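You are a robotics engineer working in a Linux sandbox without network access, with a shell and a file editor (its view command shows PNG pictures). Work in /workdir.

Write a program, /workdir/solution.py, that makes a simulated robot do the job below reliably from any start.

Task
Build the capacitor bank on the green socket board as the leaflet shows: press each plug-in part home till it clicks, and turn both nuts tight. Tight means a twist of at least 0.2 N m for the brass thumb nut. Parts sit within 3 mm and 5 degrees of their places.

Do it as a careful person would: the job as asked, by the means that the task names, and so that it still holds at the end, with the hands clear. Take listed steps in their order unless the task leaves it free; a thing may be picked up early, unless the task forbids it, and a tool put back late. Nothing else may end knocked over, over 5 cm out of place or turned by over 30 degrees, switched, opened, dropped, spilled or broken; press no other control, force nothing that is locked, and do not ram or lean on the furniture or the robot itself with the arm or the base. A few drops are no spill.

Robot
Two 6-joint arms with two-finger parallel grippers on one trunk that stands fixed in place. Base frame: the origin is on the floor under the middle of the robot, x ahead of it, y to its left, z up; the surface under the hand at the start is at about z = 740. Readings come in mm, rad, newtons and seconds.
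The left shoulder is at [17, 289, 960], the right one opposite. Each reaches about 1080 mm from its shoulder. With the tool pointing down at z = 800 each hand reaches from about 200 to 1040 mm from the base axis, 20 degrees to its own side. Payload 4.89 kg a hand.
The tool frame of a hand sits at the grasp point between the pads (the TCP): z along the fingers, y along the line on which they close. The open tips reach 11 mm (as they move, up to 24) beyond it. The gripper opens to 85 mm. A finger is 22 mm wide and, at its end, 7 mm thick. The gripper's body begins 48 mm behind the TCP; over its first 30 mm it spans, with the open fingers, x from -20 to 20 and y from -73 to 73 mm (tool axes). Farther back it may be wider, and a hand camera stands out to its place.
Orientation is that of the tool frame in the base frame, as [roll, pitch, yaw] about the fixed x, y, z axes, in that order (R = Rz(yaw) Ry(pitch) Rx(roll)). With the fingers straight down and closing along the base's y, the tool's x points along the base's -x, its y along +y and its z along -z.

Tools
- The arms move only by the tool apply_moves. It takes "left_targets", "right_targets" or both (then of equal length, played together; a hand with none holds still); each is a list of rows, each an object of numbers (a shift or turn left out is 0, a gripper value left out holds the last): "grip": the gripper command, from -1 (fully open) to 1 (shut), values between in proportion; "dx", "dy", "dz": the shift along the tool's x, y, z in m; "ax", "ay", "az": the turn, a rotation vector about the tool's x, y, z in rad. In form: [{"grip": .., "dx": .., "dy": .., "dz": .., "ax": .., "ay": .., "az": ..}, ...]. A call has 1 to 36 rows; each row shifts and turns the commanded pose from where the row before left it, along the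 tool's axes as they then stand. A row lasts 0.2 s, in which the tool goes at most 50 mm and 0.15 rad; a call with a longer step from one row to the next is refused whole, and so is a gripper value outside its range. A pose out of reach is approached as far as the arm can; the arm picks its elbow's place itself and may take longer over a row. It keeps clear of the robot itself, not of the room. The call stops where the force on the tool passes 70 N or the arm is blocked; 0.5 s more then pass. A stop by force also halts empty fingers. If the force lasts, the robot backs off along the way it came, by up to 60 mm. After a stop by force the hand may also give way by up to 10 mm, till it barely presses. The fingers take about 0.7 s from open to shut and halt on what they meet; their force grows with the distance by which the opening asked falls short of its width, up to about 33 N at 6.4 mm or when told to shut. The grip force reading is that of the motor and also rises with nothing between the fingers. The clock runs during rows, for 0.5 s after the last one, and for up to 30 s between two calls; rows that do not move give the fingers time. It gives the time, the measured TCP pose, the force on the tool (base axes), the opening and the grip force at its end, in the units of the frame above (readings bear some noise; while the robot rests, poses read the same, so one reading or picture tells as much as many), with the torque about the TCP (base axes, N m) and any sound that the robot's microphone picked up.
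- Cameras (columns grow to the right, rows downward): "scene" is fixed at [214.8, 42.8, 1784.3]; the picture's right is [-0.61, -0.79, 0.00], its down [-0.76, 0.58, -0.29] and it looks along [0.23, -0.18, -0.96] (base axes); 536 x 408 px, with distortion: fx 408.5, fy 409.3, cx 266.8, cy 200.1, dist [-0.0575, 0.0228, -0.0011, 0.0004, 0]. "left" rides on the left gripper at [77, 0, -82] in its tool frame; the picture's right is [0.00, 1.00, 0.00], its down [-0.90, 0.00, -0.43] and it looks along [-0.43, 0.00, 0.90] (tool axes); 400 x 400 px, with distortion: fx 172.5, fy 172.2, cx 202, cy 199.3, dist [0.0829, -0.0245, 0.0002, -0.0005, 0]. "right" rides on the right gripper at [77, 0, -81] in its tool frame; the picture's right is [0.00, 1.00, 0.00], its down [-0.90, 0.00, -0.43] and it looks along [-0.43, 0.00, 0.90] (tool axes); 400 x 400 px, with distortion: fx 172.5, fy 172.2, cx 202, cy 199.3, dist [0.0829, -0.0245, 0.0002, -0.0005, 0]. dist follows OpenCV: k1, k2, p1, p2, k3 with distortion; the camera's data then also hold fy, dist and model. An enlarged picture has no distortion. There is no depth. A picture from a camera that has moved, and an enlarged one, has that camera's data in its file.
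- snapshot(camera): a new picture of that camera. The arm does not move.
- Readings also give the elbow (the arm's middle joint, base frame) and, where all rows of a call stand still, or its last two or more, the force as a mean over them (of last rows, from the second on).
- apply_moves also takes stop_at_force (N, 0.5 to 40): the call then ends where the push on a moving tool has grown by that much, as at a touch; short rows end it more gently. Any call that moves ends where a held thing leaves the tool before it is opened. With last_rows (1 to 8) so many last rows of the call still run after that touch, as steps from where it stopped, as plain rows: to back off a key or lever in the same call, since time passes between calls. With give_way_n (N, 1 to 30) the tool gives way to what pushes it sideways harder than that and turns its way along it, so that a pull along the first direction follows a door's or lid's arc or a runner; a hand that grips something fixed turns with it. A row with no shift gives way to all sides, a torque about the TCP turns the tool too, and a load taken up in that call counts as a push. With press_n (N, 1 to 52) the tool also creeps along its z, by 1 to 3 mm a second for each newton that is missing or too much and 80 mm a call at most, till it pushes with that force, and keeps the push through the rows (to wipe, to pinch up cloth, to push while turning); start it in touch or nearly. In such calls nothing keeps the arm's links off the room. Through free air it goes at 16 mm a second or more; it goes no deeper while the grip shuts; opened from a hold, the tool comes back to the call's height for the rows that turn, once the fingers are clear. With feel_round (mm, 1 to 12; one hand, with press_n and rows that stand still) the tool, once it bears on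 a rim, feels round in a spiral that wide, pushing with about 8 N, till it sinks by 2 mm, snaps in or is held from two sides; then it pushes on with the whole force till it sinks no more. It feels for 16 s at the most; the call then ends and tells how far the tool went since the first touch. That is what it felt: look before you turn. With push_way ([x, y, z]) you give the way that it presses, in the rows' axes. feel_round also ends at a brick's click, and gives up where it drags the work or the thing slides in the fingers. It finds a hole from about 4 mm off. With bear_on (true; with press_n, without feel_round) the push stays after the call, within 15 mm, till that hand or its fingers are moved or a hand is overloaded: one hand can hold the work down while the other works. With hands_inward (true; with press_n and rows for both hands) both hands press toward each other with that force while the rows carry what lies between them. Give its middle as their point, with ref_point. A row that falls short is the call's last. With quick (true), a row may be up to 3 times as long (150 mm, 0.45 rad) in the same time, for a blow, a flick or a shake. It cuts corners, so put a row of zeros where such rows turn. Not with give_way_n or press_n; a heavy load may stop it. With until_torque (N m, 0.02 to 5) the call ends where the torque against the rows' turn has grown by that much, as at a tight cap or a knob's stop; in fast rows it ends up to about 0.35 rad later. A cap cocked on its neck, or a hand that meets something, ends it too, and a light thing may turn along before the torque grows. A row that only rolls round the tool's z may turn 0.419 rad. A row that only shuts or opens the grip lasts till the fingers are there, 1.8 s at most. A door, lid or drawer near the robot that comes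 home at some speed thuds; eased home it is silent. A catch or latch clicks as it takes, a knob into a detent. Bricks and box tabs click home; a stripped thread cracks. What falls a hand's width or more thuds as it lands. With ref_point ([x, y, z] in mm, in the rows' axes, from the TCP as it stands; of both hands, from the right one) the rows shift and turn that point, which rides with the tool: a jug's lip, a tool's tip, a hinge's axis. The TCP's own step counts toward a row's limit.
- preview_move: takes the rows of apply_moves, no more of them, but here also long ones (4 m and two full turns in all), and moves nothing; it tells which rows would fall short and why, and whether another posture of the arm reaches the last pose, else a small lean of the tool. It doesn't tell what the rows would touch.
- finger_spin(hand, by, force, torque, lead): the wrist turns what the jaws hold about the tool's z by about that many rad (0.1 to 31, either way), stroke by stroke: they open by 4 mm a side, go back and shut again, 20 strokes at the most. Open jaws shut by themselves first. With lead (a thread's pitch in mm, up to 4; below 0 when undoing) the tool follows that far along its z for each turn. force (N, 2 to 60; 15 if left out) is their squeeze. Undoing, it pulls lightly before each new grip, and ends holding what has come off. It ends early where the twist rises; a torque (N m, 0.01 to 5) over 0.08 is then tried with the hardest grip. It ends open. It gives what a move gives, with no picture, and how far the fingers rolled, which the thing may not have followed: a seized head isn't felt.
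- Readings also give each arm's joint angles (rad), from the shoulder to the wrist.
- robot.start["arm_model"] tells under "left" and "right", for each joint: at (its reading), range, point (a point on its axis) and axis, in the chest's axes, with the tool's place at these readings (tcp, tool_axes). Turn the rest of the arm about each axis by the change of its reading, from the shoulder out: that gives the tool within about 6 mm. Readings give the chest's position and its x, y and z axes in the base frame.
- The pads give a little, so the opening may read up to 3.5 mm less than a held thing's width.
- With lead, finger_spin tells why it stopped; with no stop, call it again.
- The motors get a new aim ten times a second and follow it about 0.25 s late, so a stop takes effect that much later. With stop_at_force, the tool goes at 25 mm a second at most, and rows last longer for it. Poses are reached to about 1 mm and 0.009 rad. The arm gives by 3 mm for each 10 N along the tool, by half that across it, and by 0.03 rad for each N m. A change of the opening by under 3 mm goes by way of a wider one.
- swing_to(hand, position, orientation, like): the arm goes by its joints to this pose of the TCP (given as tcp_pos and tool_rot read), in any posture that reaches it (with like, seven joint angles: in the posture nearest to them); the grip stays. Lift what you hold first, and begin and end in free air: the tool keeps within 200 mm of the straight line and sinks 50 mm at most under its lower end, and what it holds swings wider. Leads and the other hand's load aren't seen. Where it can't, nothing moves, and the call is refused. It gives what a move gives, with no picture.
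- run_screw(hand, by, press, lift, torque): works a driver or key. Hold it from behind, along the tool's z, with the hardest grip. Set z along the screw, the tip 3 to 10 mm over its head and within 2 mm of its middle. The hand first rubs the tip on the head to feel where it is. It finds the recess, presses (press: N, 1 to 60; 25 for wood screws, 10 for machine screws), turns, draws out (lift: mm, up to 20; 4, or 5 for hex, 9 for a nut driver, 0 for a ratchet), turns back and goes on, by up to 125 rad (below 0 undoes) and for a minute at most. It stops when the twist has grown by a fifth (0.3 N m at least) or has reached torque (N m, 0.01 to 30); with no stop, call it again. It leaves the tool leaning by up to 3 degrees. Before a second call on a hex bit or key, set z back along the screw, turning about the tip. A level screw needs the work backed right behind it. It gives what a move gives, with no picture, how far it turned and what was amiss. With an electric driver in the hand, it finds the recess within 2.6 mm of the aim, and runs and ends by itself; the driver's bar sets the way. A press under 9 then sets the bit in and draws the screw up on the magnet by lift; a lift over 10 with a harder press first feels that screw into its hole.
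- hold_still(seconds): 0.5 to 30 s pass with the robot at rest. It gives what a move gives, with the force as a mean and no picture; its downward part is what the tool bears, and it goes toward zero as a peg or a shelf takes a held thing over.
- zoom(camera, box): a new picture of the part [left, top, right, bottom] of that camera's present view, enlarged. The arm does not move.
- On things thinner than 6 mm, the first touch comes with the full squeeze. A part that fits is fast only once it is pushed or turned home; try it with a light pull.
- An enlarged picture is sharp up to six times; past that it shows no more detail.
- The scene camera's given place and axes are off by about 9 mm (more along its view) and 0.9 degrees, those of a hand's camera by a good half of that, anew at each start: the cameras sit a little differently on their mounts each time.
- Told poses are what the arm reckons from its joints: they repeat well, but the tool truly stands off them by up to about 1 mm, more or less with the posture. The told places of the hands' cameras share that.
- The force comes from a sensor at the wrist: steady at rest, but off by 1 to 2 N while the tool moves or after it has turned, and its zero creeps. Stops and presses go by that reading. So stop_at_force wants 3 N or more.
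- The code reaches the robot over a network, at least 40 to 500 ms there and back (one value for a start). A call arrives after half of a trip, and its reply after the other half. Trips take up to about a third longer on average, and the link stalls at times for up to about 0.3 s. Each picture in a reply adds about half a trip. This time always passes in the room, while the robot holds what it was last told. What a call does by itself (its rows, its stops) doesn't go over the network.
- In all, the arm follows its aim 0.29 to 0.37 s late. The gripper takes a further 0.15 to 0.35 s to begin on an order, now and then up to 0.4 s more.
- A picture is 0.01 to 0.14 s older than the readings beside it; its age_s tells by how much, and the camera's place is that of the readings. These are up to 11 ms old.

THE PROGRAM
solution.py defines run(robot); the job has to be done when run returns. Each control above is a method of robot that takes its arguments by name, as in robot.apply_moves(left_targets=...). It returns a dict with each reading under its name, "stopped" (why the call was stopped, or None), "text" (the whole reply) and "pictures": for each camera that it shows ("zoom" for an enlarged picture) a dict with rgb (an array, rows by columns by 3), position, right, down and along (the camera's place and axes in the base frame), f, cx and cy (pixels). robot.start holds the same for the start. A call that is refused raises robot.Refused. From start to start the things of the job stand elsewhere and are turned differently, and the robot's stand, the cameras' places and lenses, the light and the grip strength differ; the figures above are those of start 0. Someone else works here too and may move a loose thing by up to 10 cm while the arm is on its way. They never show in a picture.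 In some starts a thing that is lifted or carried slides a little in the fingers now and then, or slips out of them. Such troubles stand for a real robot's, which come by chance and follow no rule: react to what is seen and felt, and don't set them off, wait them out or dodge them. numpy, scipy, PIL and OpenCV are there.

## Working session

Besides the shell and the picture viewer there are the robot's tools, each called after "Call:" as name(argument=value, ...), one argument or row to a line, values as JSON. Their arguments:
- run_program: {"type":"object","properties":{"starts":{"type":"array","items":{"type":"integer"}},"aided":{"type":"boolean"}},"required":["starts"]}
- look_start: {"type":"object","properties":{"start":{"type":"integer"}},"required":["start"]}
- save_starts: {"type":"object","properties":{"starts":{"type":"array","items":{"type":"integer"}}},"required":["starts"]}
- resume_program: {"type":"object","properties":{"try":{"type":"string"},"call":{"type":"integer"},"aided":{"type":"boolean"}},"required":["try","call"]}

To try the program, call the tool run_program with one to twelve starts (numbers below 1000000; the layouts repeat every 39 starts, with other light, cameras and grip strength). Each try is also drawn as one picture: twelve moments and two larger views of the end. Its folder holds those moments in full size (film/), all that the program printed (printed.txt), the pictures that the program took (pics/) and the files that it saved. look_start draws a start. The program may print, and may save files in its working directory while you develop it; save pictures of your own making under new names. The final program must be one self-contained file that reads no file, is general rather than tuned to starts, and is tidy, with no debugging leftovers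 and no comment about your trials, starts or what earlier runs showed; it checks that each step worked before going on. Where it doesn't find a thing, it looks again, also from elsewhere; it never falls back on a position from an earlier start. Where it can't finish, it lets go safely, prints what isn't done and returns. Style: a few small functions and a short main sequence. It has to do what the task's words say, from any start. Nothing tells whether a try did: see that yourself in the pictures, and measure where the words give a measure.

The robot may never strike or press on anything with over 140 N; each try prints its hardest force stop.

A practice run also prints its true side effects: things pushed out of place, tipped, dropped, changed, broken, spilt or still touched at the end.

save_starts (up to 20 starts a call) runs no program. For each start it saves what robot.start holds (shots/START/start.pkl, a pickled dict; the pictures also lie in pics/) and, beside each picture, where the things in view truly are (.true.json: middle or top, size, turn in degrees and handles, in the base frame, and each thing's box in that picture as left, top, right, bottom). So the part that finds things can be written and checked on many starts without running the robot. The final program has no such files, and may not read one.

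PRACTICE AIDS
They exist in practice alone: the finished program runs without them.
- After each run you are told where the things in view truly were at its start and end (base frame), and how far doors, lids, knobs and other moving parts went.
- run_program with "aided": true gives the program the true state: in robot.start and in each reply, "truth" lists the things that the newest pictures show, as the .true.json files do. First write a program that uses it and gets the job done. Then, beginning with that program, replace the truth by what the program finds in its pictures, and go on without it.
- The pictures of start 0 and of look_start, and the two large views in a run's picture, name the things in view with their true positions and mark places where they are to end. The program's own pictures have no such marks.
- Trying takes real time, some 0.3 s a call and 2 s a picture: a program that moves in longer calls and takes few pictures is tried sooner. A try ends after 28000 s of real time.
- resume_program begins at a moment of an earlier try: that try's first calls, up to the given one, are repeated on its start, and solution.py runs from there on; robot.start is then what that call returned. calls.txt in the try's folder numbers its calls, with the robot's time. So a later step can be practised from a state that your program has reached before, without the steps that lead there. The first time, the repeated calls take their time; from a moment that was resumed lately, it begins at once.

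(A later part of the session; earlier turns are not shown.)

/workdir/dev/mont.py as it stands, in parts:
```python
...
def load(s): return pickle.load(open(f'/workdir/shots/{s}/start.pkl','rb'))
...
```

View /workdir/view/a.png

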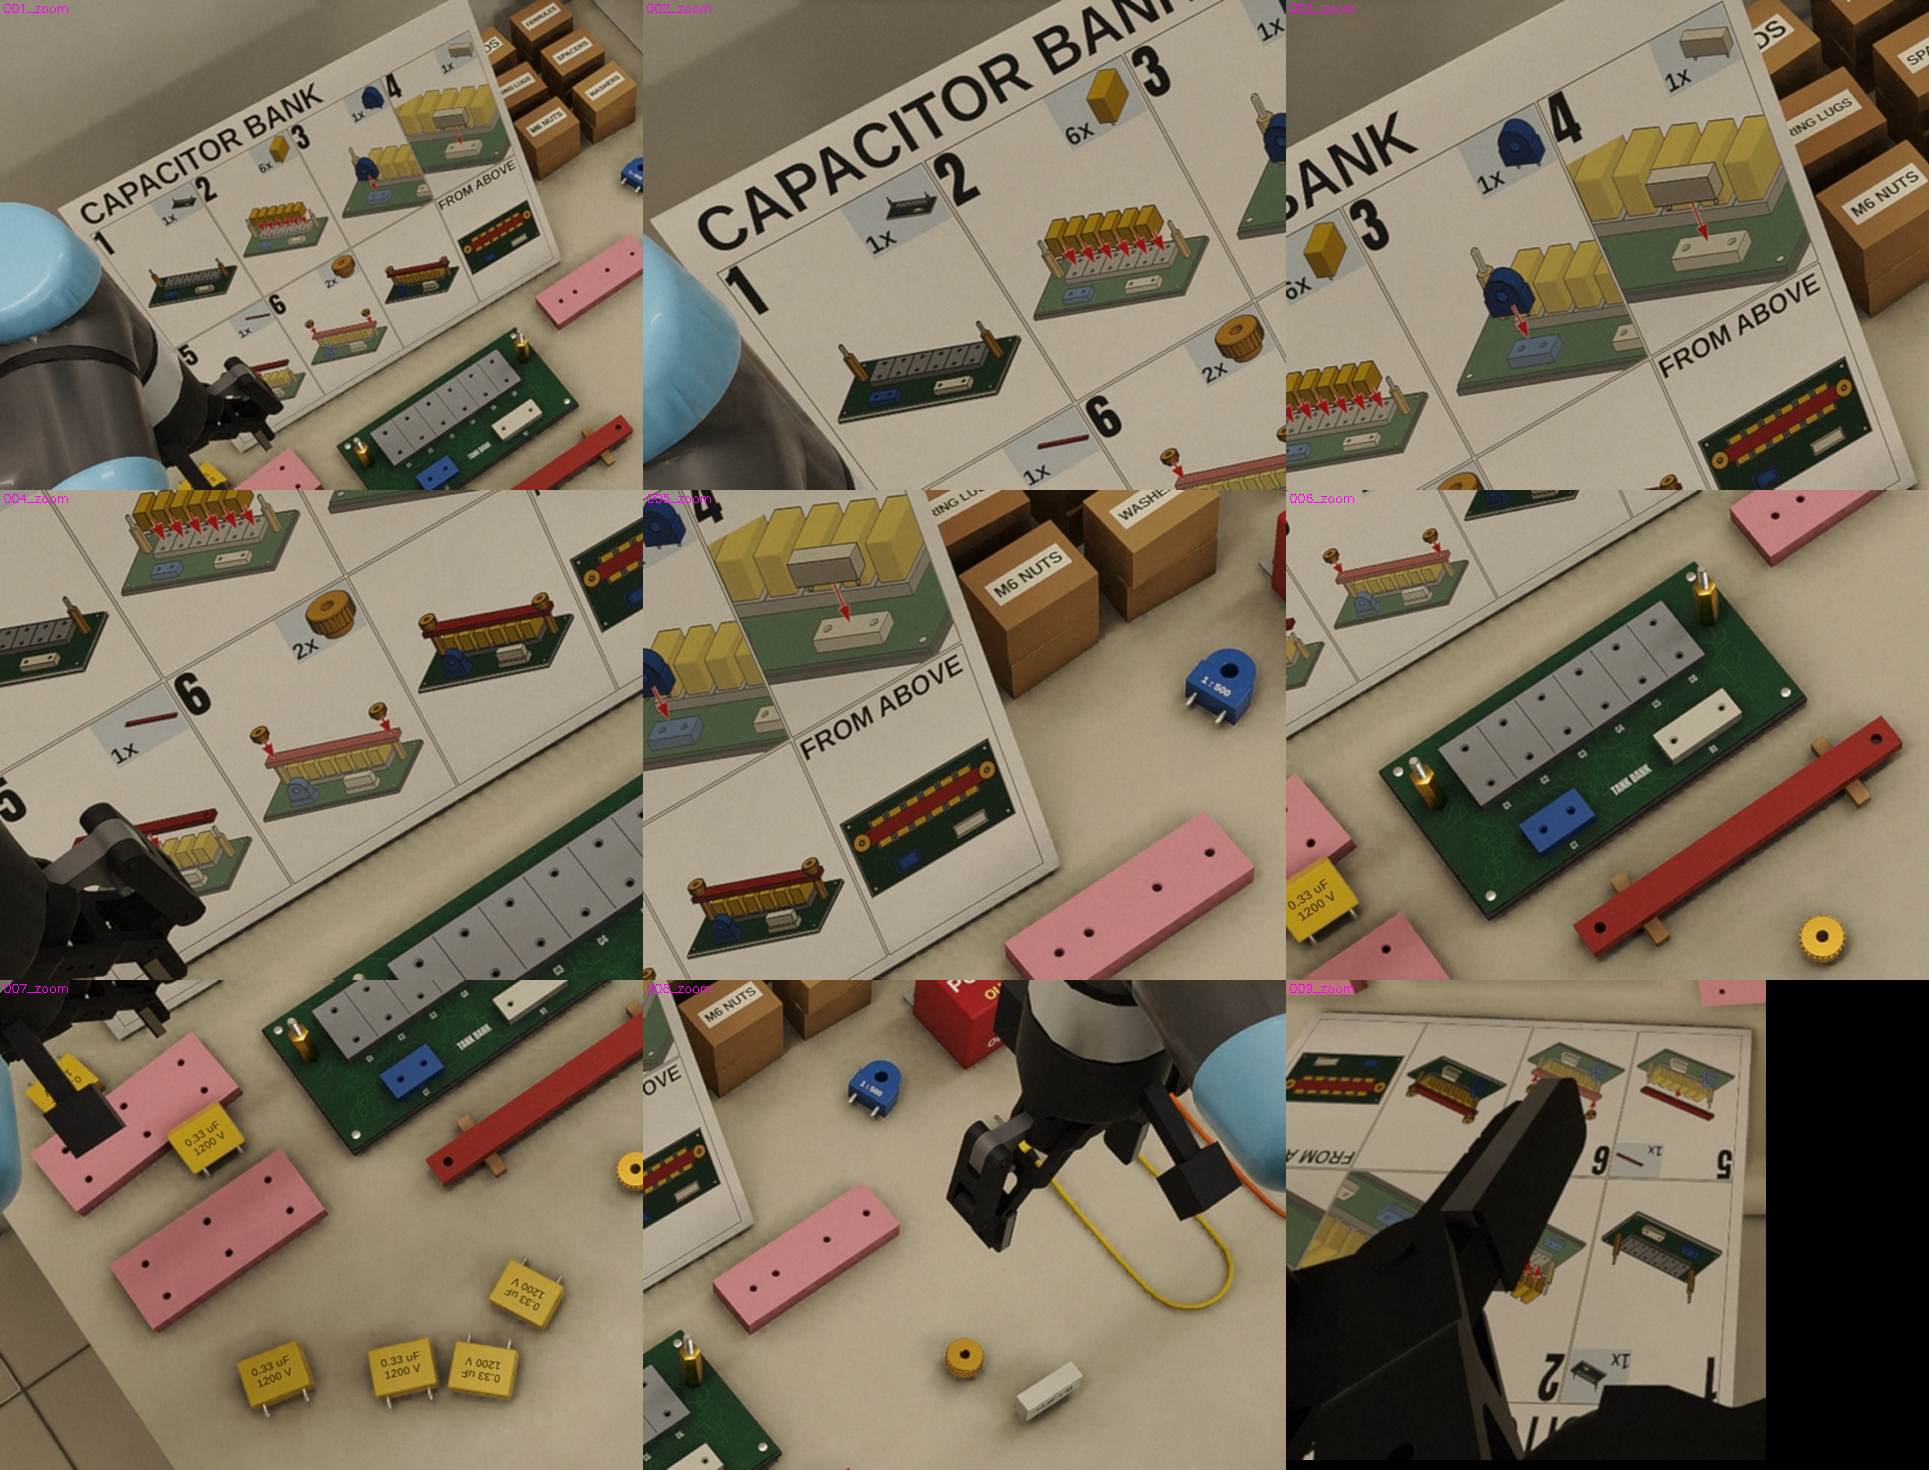

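```bash
cd /workdir; cat > dev/surv.py <<'E'
import json,glob,pickle,collections
allt=collections.defaultdict(list)
for s in range(39):
    T={}
    for c in ('scene','left','right'):
        for t in json.load(open(f'shots/{s}/pics/000_{c}.true.json'))['things']:
            T[(t['name'],tuple(t['centre']))]=t
    d=pickle.load(open(f'shots/{s}/start.pkl','rb'))
    line=[]
    for (n,c),t in T.items():
        allt[n].append((s,t))
for n,l in allt.items():
    print('==',n,len(l))
    if 'patch' in n: continue
    cur=None;ln=''
    for s,t in l:
        if n in('antistatic pad',) and s>8: break
        if s!=cur: ln+=('\n' if 'capac' in n or 'pad' in n else ' |')+f'{s}:'; cur=s
        c=t['centre']; ln+=f" ({c[0]:.0f},{c[1]:.0f},{c[2]:.0f} y{t.get('yaw',0):.0f} t{t.get('tilt')})"
    print(ln)
E
python3 dev/surv.py
```

```text
== red clamp bar 39
 |0: (540,-152,755 y-91 t0) |1: (483,-78,755 y-81 t0) |2: (490,27,755 y-95 t0) |3: (575,-97,755 y-102 t0) |4: (523,-179,755 y-84 t0) |5: (538,3,755 y-85 t0) |6: (532,10,755 y-92 t0) |7: (591,71,755 y-91 t0) |8: (581,-89,755 y-90 t0) |9: (542,53,755 y-87 t0) |10: (491,-21,755 y-90 t0) |11: (545,24,755 y-89 t0) |12: (517,-78,755 y-98 t0) |13: (431,53,755 y-69 t0) |14: (538,-58,755 y-93 t0) |15: (541,-14,755 y-95 t0) |16: (462,-19,755 y-88 t0) |17: (493,-84,755 y-94 t0) |18: (541,54,755 y-90 t0) |19: (530,98,755 y-90 t0) |20: (543,46,755 y-89 t0) |21: (470,36,755 y-82 t0) |22: (480,-20,755 y-99 t0) |23: (469,-84,755 y-91 t0) |24: (593,5,755 y-87 t0) |25: (496,-53,755 y-90 t0) |26: (538,50,755 y-96 t0) |27: (543,-3,755 y-93 t0) |28: (491,26,755 y-92 t0) |29: (493,-13,755 y-88 t0) |30: (439,-26,755 y-81 t0) |31: (478,-20,755 y-90 t0) |32: (578,80,755 y-90 t0) |33: (592,26,755 y-91 t0) |34: (435,-4,755 y-109 t0) |35: (543,37,755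 y-92 t0) |36: (543,-23,755 y-89 t0) |37: (532,-42,755 y-94 t0) |38: (536,56,755 y-82 t0)
== yellow tank capacitor 234

0: (657,75,755 y179 t56) (435,-42,750 y115 t90) (412,13,750 y52 t90) (487,130,750 y-15 t90) (758,137,750 y178 t90) (438,60,750 y144 t90)
1: (363,156,750 y124 t90) (440,64,750 y-93 t90) (354,87,750 y-23 t90) (317,199,750 y-72 t90) (732,295,750 y-46 t90) (707,142,750 y165 t90)
2: (419,102,750 y79 t90) (736,22,750 y90 t90) (469,175,750 y-90 t90) (389,179,750 y-4 t90) (372,233,750 y-69 t90) (743,344,750 y4 t90)
3: (843,238,750 y-69 t90) (473,187,750 y-1 t90) (475,56,750 y96 t90) (827,133,750 y139 t90) (588,131,750 y137 t90) (566,292,750 y-96 t90)
4: (797,133,750 y-140 t90) (451,31,750 y86 t90) (409,-100,750 y14 t90) (768,177,750 y-120 t90) (692,101,767 y-87 t0) (493,153,750 y-93 t90)
5: (422,2,750 y88 t90) (618,276,767 y-80 t0) (490,218,750 y-86 t90) (779,255,750 y-125 t90) (549,306,750 y-52 t90) (729,138,754 y1 t64)
6: (433,208,750 y-147 t90) (847,245,751 y148 t85) (474,-52,750 y86 t90) (645,304,750 y174 t90) (421,306,750 y-76 t90) (785,-79,750 y53 t90)
7: (489,134,750 y146 t90) (445,73,750 y157 t90) (833,272,750 y0 t90) (832,318,750 y-178 t90) (724,355,767 y-45 t0) (827,180,750 y-175 t90)
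8: (788,59,750 y127 t90) (646,183,767 y-90 t0) (597,76,750 y-165 t90) (822,185,750 y-6 t90) (849,231,750 y43 t90) (575,123,750 y156 t90)
9: (437,56,750 y178 t90) (736,-3,750 y-168 t90) (795,347,750 y-93 t90) (855,259,750 y42 t90) (514,288,750 y120 t90) (467,201,750 y106 t90)
10: (369,188,750 y55 t90) (378,62,750 y-131 t90) (771,222,750 y-79 t90) (595,233,750 y-8 t90) (689,-28,750 y-4 t90) (442,225,750 y33 t90)
11: (424,193,750 y-79 t90) (469,38,750 y29 t90) (488,157,750 y-108 t90) (779,237,750 y-93 t90) (835,287,751 y-86 t82) (743,87,750 y-13 t90)
12: (394,128,750 y128 t90) (512,212,750 y33 t90) (647,88,750 y-79 t90) (773,-99,750 y-8 t90) (773,89,750 y59 t90) (744,231,750 y-179 t90)
13: (444,246,750 y33 t90) (545,258,767 y-90 t0) (601,346,750 y165 t90) (716,267,750 y162 t90) (445,300,750 y-81 t90) (731,353,750 y-146 t90)
14: (375,55,750 y-112 t90) (590,159,767 y-92 t0) (456,108,750 y-158 t90) (754,-48,750 y-88 t90) (634,145,755 y-2 t47) (671,225,750 y-12 t90)
15: (846,300,750 y34 t90) (555,161,750 y71 t90) (526,229,750 y19 t90) (803,261,755 y-126 t43) (457,38,750 y-72 t90) (764,234,750 y82 t90)
16: (369,183,750 y-36 t90) (428,151,750 y-160 t90) (352,-33,750 y122 t90) (699,189,750 y-139 t90) (706,65,750 y39 t90) (813,278,750 y122 t90)
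17: (395,69,750 y88 t90) (378,146,750 y89 t90) (742,132,750 y171 t90) (698,239,750 y-58 t90) (427,125,750 y20 t90) (623,239,754 y-87 t61)
18: (795,320,750 y-95 t90) (473,46,750 y-98 t90) (444,198,750 y122 t90) (774,83,750 y-22 t90) (523,343,750 y-21 t90) (492,298,750 y157 t90)
19: (527,278,750 y152 t90) (509,371,750 y180 t90) (521,-136,750 y-149 t90) (817,359,750 y-17 t90) (453,161,750 y-58 t90) (759,59,750 y-24 t90)
20: (473,101,750 y-170 t90) (470,313,750 y-12 t90) (451,20,750 y170 t90) (397,197,750 y-45 t90) (791,179,750 y-14 t90) (792,97,750 y161 t90)
21: (475,241,750 y94 t90) (602,323,750 y11 t90) (401,216,750 y15 t90) (787,309,750 y-167 t90) (347,78,750 y63 t90) (414,304,750 y33 t90)
22: (335,85,750 y-48 t90) (366,-78,750 y148 t90) (528,161,767 y-88 t0) (428,108,750 y-65 t90) (695,111,750 y120 t90) (737,227,750 y-52 t90)
23: (510,217,767 y141 t0) (442,114,750 y61 t90) (335,99,750 y-22 t90) (604,198,754 y176 t62) (685,44,750 y77 t90) (735,171,750 y-56 t90)
24: (679,256,763 y95 t14) (686,183,755 y-48 t56) (883,303,750 y-47 t90) (497,224,750 y-76 t90) (787,237,755 y178 t60) (445,312,750 y-5 t90)
25: (416,35,750 y-27 t90) (420,101,750 y-127 t90) (396,238,750 y152 t90) (810,246,750 y168 t90) (704,175,750 y85 t90) (589,151,750 y-112 t90)
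26: (418,227,750 y-150 t90) (476,3,750 y-58 t90) (748,39,750 y67 t90) (702,331,767 y-88 t0) (762,108,750 y-66 t90) (422,139,750 y-111 t90)
27: (434,-44,750 y-170 t90) (539,226,750 y-92 t90) (429,230,750 y-132 t90) (442,119,750 y-123 t90) (485,207,750 y-145 t90) (778,0,750 y31 t90)
28: (416,57,750 y-92 t90) (719,117,750 y-57 t90) (360,136,750 y-16 t90) (719,301,750 y69 t90) (453,159,750 y50 t90) (679,169,750 y-44 t90)
29: (431,193,750 y28 t90) (371,33,750 y-110 t90) (415,-181,750 y-2 t90) (717,171,750 y-88 t90) (610,166,755 y180 t53) (753,231,750 y95 t90)
30: (338,146,750 y79 t90) (730,152,755 y5 t59) (388,202,750 y17 t90) (773,295,750 y-91 t90) (523,79,754 y-180 t61) (614,293,750 y148 t90)
31: (393,169,750 y-146 t90) (787,221,750 y154 t90) (487,176,750 y68 t90) (747,272,750 y-82 t90) (330,3,750 y-153 t90) (736,37,750 y-6 t90)
32: (522,124,750 y-54 t90) (560,309,750 y90 t90) (504,346,750 y163 t90) (466,238,750 y-168 t90) (808,306,750 y27 t90) (797,109,750 y105 t90)
33: (544,325,750 y153 t90) (790,260,750 y-10 t90) (469,360,750 y152 t90) (519,158,750 y70 t90) (697,395,750 y-164 t90) (553,41,750 y120 t90)
34: (582,328,750 y2 t90) (715,-31,750 y-127 t90) (342,181,750 y47 t90) (719,84,750 y-35 t90) (418,234,750 y99 t90) (352,83,750 y-49 t90)
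35: (416,79,750 y90 t90) (521,186,750 y-88 t90) (447,-2,750 y-98 t90) (765,161,750 y149 t90) (664,207,754 y-172 t61) (799,43,750 y-164 t90)
36: (749,-48,750 y-101 t90) (487,-89,750 y126 t90) (631,147,754 y-2 t61) (455,52,750 y-93 t90) (747,68,750 y-99 t90) (792,205,750 y175 t90)
37: (422,113,750 y173 t90) (460,-151,750 y113 t90) (496,202,750 y43 t90) (763,224,750 y141 t90) (745,35,750 y63 t90) (652,153,750 y-24 t90)
38: (453,35,750 y93 t90) (775,75,750 y121 t90) (392,208,750 y-6 t90) (802,228,750 y-4 t90) (481,284,750 y-51 t90) (789,-99,750 y136 t90)
== blue current sensor 39
 |0: (784,-473,748 y18 t90) |1: (704,13,748 y-177 t90) |2: (712,110,748 y-26 t90) |3: (630,-387,748 y6 t90) |4: (776,-326,748 y16 t90) |5: (743,40,748 y158 t90) |6: (417,-276,748 y-106 t90) |7: (834,-79,748 y-140 t90) |8: (621,-284,748 y-2 t90) |9: (628,-249,748 y-42 t90) |10: (566,-305,748 y147 t90) |11: (674,-311,748 y114 t90) |12: (633,-297,748 y-123 t90) |13: (573,-283,748 y142 t90) |14: (615,-422,748 y-180 t90) |15: (759,-14,748 y91 t90) |16: (715,-64,748 y-141 t90) |17: (722,-116,748 y148 t90) |18: (558,-180,748 y151 t90) |19: (742,-52,748 y49 t90) |20: (618,-206,748 y123 t90) |21: (704,-40,748 y41 t90) |22: (724,-230,748 y153 t90) |23: (572,-397,748 y-104 t90) |24: (546,-176,748 y23 t90) |25: (700,75,748 y-121 t90) |26: (537,-110,748 y-130 t90) |27: (624,-286,748 y116 t90) |28: (521,-268,748 y5 t90) |29: (688,-361,748 y76 t90) |30: (453,-309,748 y-175 t90) |31: (586,-370,748 y155 t90) |32: (631,-147,748 y149 t90) |33: (704,-128,748 y165 t90) |34: (493,-196,748 y-130 t90) |35: (703,-317,748 y161 t90) |36: (428,6,748 y-56 t90) |37: (501,-264,748 y-87 t90) |38: (591,-333,748 y96 t90)
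== white bleeder resistor 39
 |0: (512,-413,753 y88 t0) |1: (566,-261,753 y141 t0) |2: (555,-152,753 y98 t0) |3: (625,-275,753 y-115 t0) |4: (662,-450,753 y147 t0) |5: (576,-298,753 y-19 t0) |6: (669,-181,756 y-125 t14) |7: (660,-105,753 y112 t0) |8: (641,-350,753 y9 t0) |9: (415,-95,753 y104 t0) |10: (509,-201,753 y45 t0) |11: (539,-181,753 y169 t0) |12: (534,-251,753 y-140 t0) |13: (808,-189,753 y-180 t0) |14: (539,-230,753 y-68 t0) |15: (553,-168,753 y-151 t0) |16: (334,-133,753 y-70 t0) |17: (426,-172,753 y2 t0) |18: (628,-138,753 y-66 t0) |19: (561,-175,753 y-169 t0) |20: (568,-309,753 y-115 t0) |21: (405,-37,753 y75 t0) |22: (719,-93,753 y21 t0) |23: (585,-294,753 y134 t0) |24: (518,-19,753 y-65 t0) |25: (524,-258,753 y122 t0) |26: (411,-61,753 y-148 t0) |27: (754,-262,753 y-108 t0) |28: (594,-149,753 y-147 t0) |29: (500,-214,753 y73 t0) |30: (593,-211,753 y-125 t0) |31: (453,-176,753 y0 t0) |32: (853,-162,753 y-63 t0) |33: (657,-175,753 y92 t0) |34: (570,-199,753 y159 t0) |35: (487,-122,753 y-54 t0) |36: (627,-255,753 y-111 t0) |37: (586,-230,753 y51 t0) |38: (485,-136,753 y-84 t0)
== brass thumb nut 78
 |0: (569,-385,749 y-6 t0) (459,-152,749 y-72 t0) |1: (782,-192,749 y-73 t0) (762,-260,749 y77 t0) |2: (727,-228,749 y-42 t0) (707,-86,749 y-125 t0) |3: (513,-273,749 y60 t0) (835,-251,749 y-151 t0) |4: (794,-485,749 y-75 t0) (546,-394,749 y-37 t0) |5: (398,-115,749 y16 t0) (637,-169,749 y153 t0) |6: (805,-278,749 y-24 t0) (709,-302,749 y15 t0) |7: (825,-131,749 y6 t0) (744,-286,749 y103 t0) |8: (459,-156,749 y-2 t0) (690,-238,749 y46 t0) |9: (783,95,749 y112 t0) (596,-141,749 y134 t0) |10: (412,-206,749 y-53 t0) (385,-148,749 y-53 t0) |11: (776,-191,749 y43 t0) (604,-172,749 y117 t0) |12: (430,-129,749 y-8 t0) (767,-167,749 y78 t0) |13: (498,-142,749 y52 t0) (419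,-202,749 y51 t0) |14: (594,-246,749 y-52 t0) (768,-175,749 y-27 t0) |15: (428,103,749 y171 t0) (807,-272,749 y63 t0) |16: (378,-279,749 y-8 t0) (578,-248,749 y-144 t0) |17: (471,-384,749 y9 t0) (416,-15,749 y120 t0) |18: (534,-261,749 y-79 t0) (426,-98,749 y130 t0) |19: (784,-192,749 y151 t0) (479,-80,749 y141 t0) |20: (504,-114,749 y163 t0) (759,-12,749 y91 t0) |21: (524,-201,749 y115 t0) (744,-323,749 y7 t0) |22: (551,-207,749 y107 t0) (503,-259,749 y-118 t0) |23: (716,-266,749 y-96 t0) (366,-41,749 y151 t0) |24: (798,151,749 y78 t0) (639,-156,749 y-164 t0) |25: (380,-23,749 y-150 t0) (709,-112,749 y-99 t0) |26: (525,-176,749 y126 t0) (768,-302,749 y-97 t0) |27: (544,-235,749 y101 t0) (452,-132,749 y-53 t0) |28: (432,-7,749 y77 t0) (532,-180,749 y38 t0) |29: (340,-109,749 y-131 t0) (367,-44,749 y-41 t0) |30: (693,52,749 y-80 t0) (549,-314,749 y-67 t0) |31: (488,-298,749 y176 t0) (421,-75,749 y-79 t0) |32: (480,-6,749 y-122 t0) (823,-284,749 y153 t0) |33: (563,-221,749 y-128 t0) (576,-125,749 y64 t0) |34: (492,-280,749 y-5 t0) (576,-138,749 y60 t0) |35: (624,-178,749 y-122 t0) (545,-189,749 y39 t0) |36: (714,-372,749 y159 t0) (538,-222,749 y-108 t0) |37: (757,-351,749 y71 t0) (444,-237,749 y-81 t0) |38: (509,-198,749 y-65 t0) (594,-208,749 y-49 t0)
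== antistatic pad 98

0: (595,108,747 y-90 t0) (702,108,747 y-86 t0) (702,-346,747 y-90 t0)
1: (545,208,747 y-90 t0) (648,210,747 y-94 t0) (652,-246,747 y-90 t0)
2: (652,258,747 y-90 t0)
3: (645,208,747 y-90 t0) (752,208,747 y-90 t0) (752,-246,747 y-90 t0)
4: (595,108,747 y-90 t0) (702,-346,747 y-90 t0) (692,101,747 y-87 t0)
5: (702,-196,747 y-90 t0)
6: (628,-193,747 y-61 t0) (581,257,747 y-79 t0) (702,258,747 y-90 t0)
7: (752,-146,747 y-90 t0) (645,308,747 y-90 t0) (747,316,747 y-91 t0)
8: (646,183,747 y-90 t0) (752,158,747 y-90 t0) (752,-296,747 y-90 t0)
== yellow patch lead 15
== yellow patch plug 28
== socket board 19
 |1: (600,-20,778 y-90 t0) |3: (700,-20,778 y-90 t0) |8: (700,-70,778 y-90 t0) |10: (600,-20,778 y-90 t0) |12: (650,-70,778 y-90 t0) |13: (600,30,778 y-90 t0) |15: (650,30,778 y-90 t0) |16: (600,-20,778 y-90 t0) |17: (600,-70,778 y-90 t0) |21: (600,30,778 y-90 t0) |22: (600,-20,778 y-90 t0) |23: (600,-70,778 y-90 t0) |25: (600,-20,778 y-90 t0) |28: (600,30,778 y-90 t0) |30: (600,-20,778 y-90 t0) |31: (600,-20,778 y-90 t0) |34: (600,30,778 y-90 t0) |35: (650,30,778 y-90 t0) |37: (650,-70,778 y-90 t0)
== bar rest 16
 |1: (483,-78,745 y-81 t0) |3: (575,-97,745 y-102 t0) |4: (523,-179,745 y-84 t0) |8: (581,-89,745 y-90 t0) |15: (541,-14,745 y-95 t0) |16: (462,-19,745 y-88 t0) |17: (493,-84,745 y-94 t0) |21: (470,36,745 y-82 t0) |22: (480,-20,745 y-99 t0) |23: (469,-84,745 y-91 t0) |25: (496,-53,745 y-90 t0) |28: (491,26,745 y-92 t0) |30: (439,-26,745 y-81 t0) |32: (578,80,745 y-90 t0) |35: (543,37,745 y-92 t0) |37: (532,-42,745 y-94 t0)
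== small parts carton 19
 |2: (825,-342,785 y-88 t0) (825,-258,785 y-90 t0) (825,-342,755 y-93 t0) |5: (875,-258,785 y-90 t0) |9: (875,-258,785 y-90 t0) |10: (825,-308,785 y-90 t0) (825,-308,755 y-88 t0) |13: (825,-258,785 y-90 t0) |17: (825,-358,785 y-90 t0) |18: (875,-342,785 y-88 t0) |20: (875,-258,785 y-90 t0) |24: (925,-258,785 y-90 t0) |26: (875,-258,785 y-90 t0) |29: (825,-308,785 y-90 t0) (825,-392,785 y-88 t0) (825,-308,755 y-88 t0) |31: (825,-308,785 y-90 t0) |34: (825,-258,785 y-90 t0) |36: (875,-308,785 y-90 t0)
```

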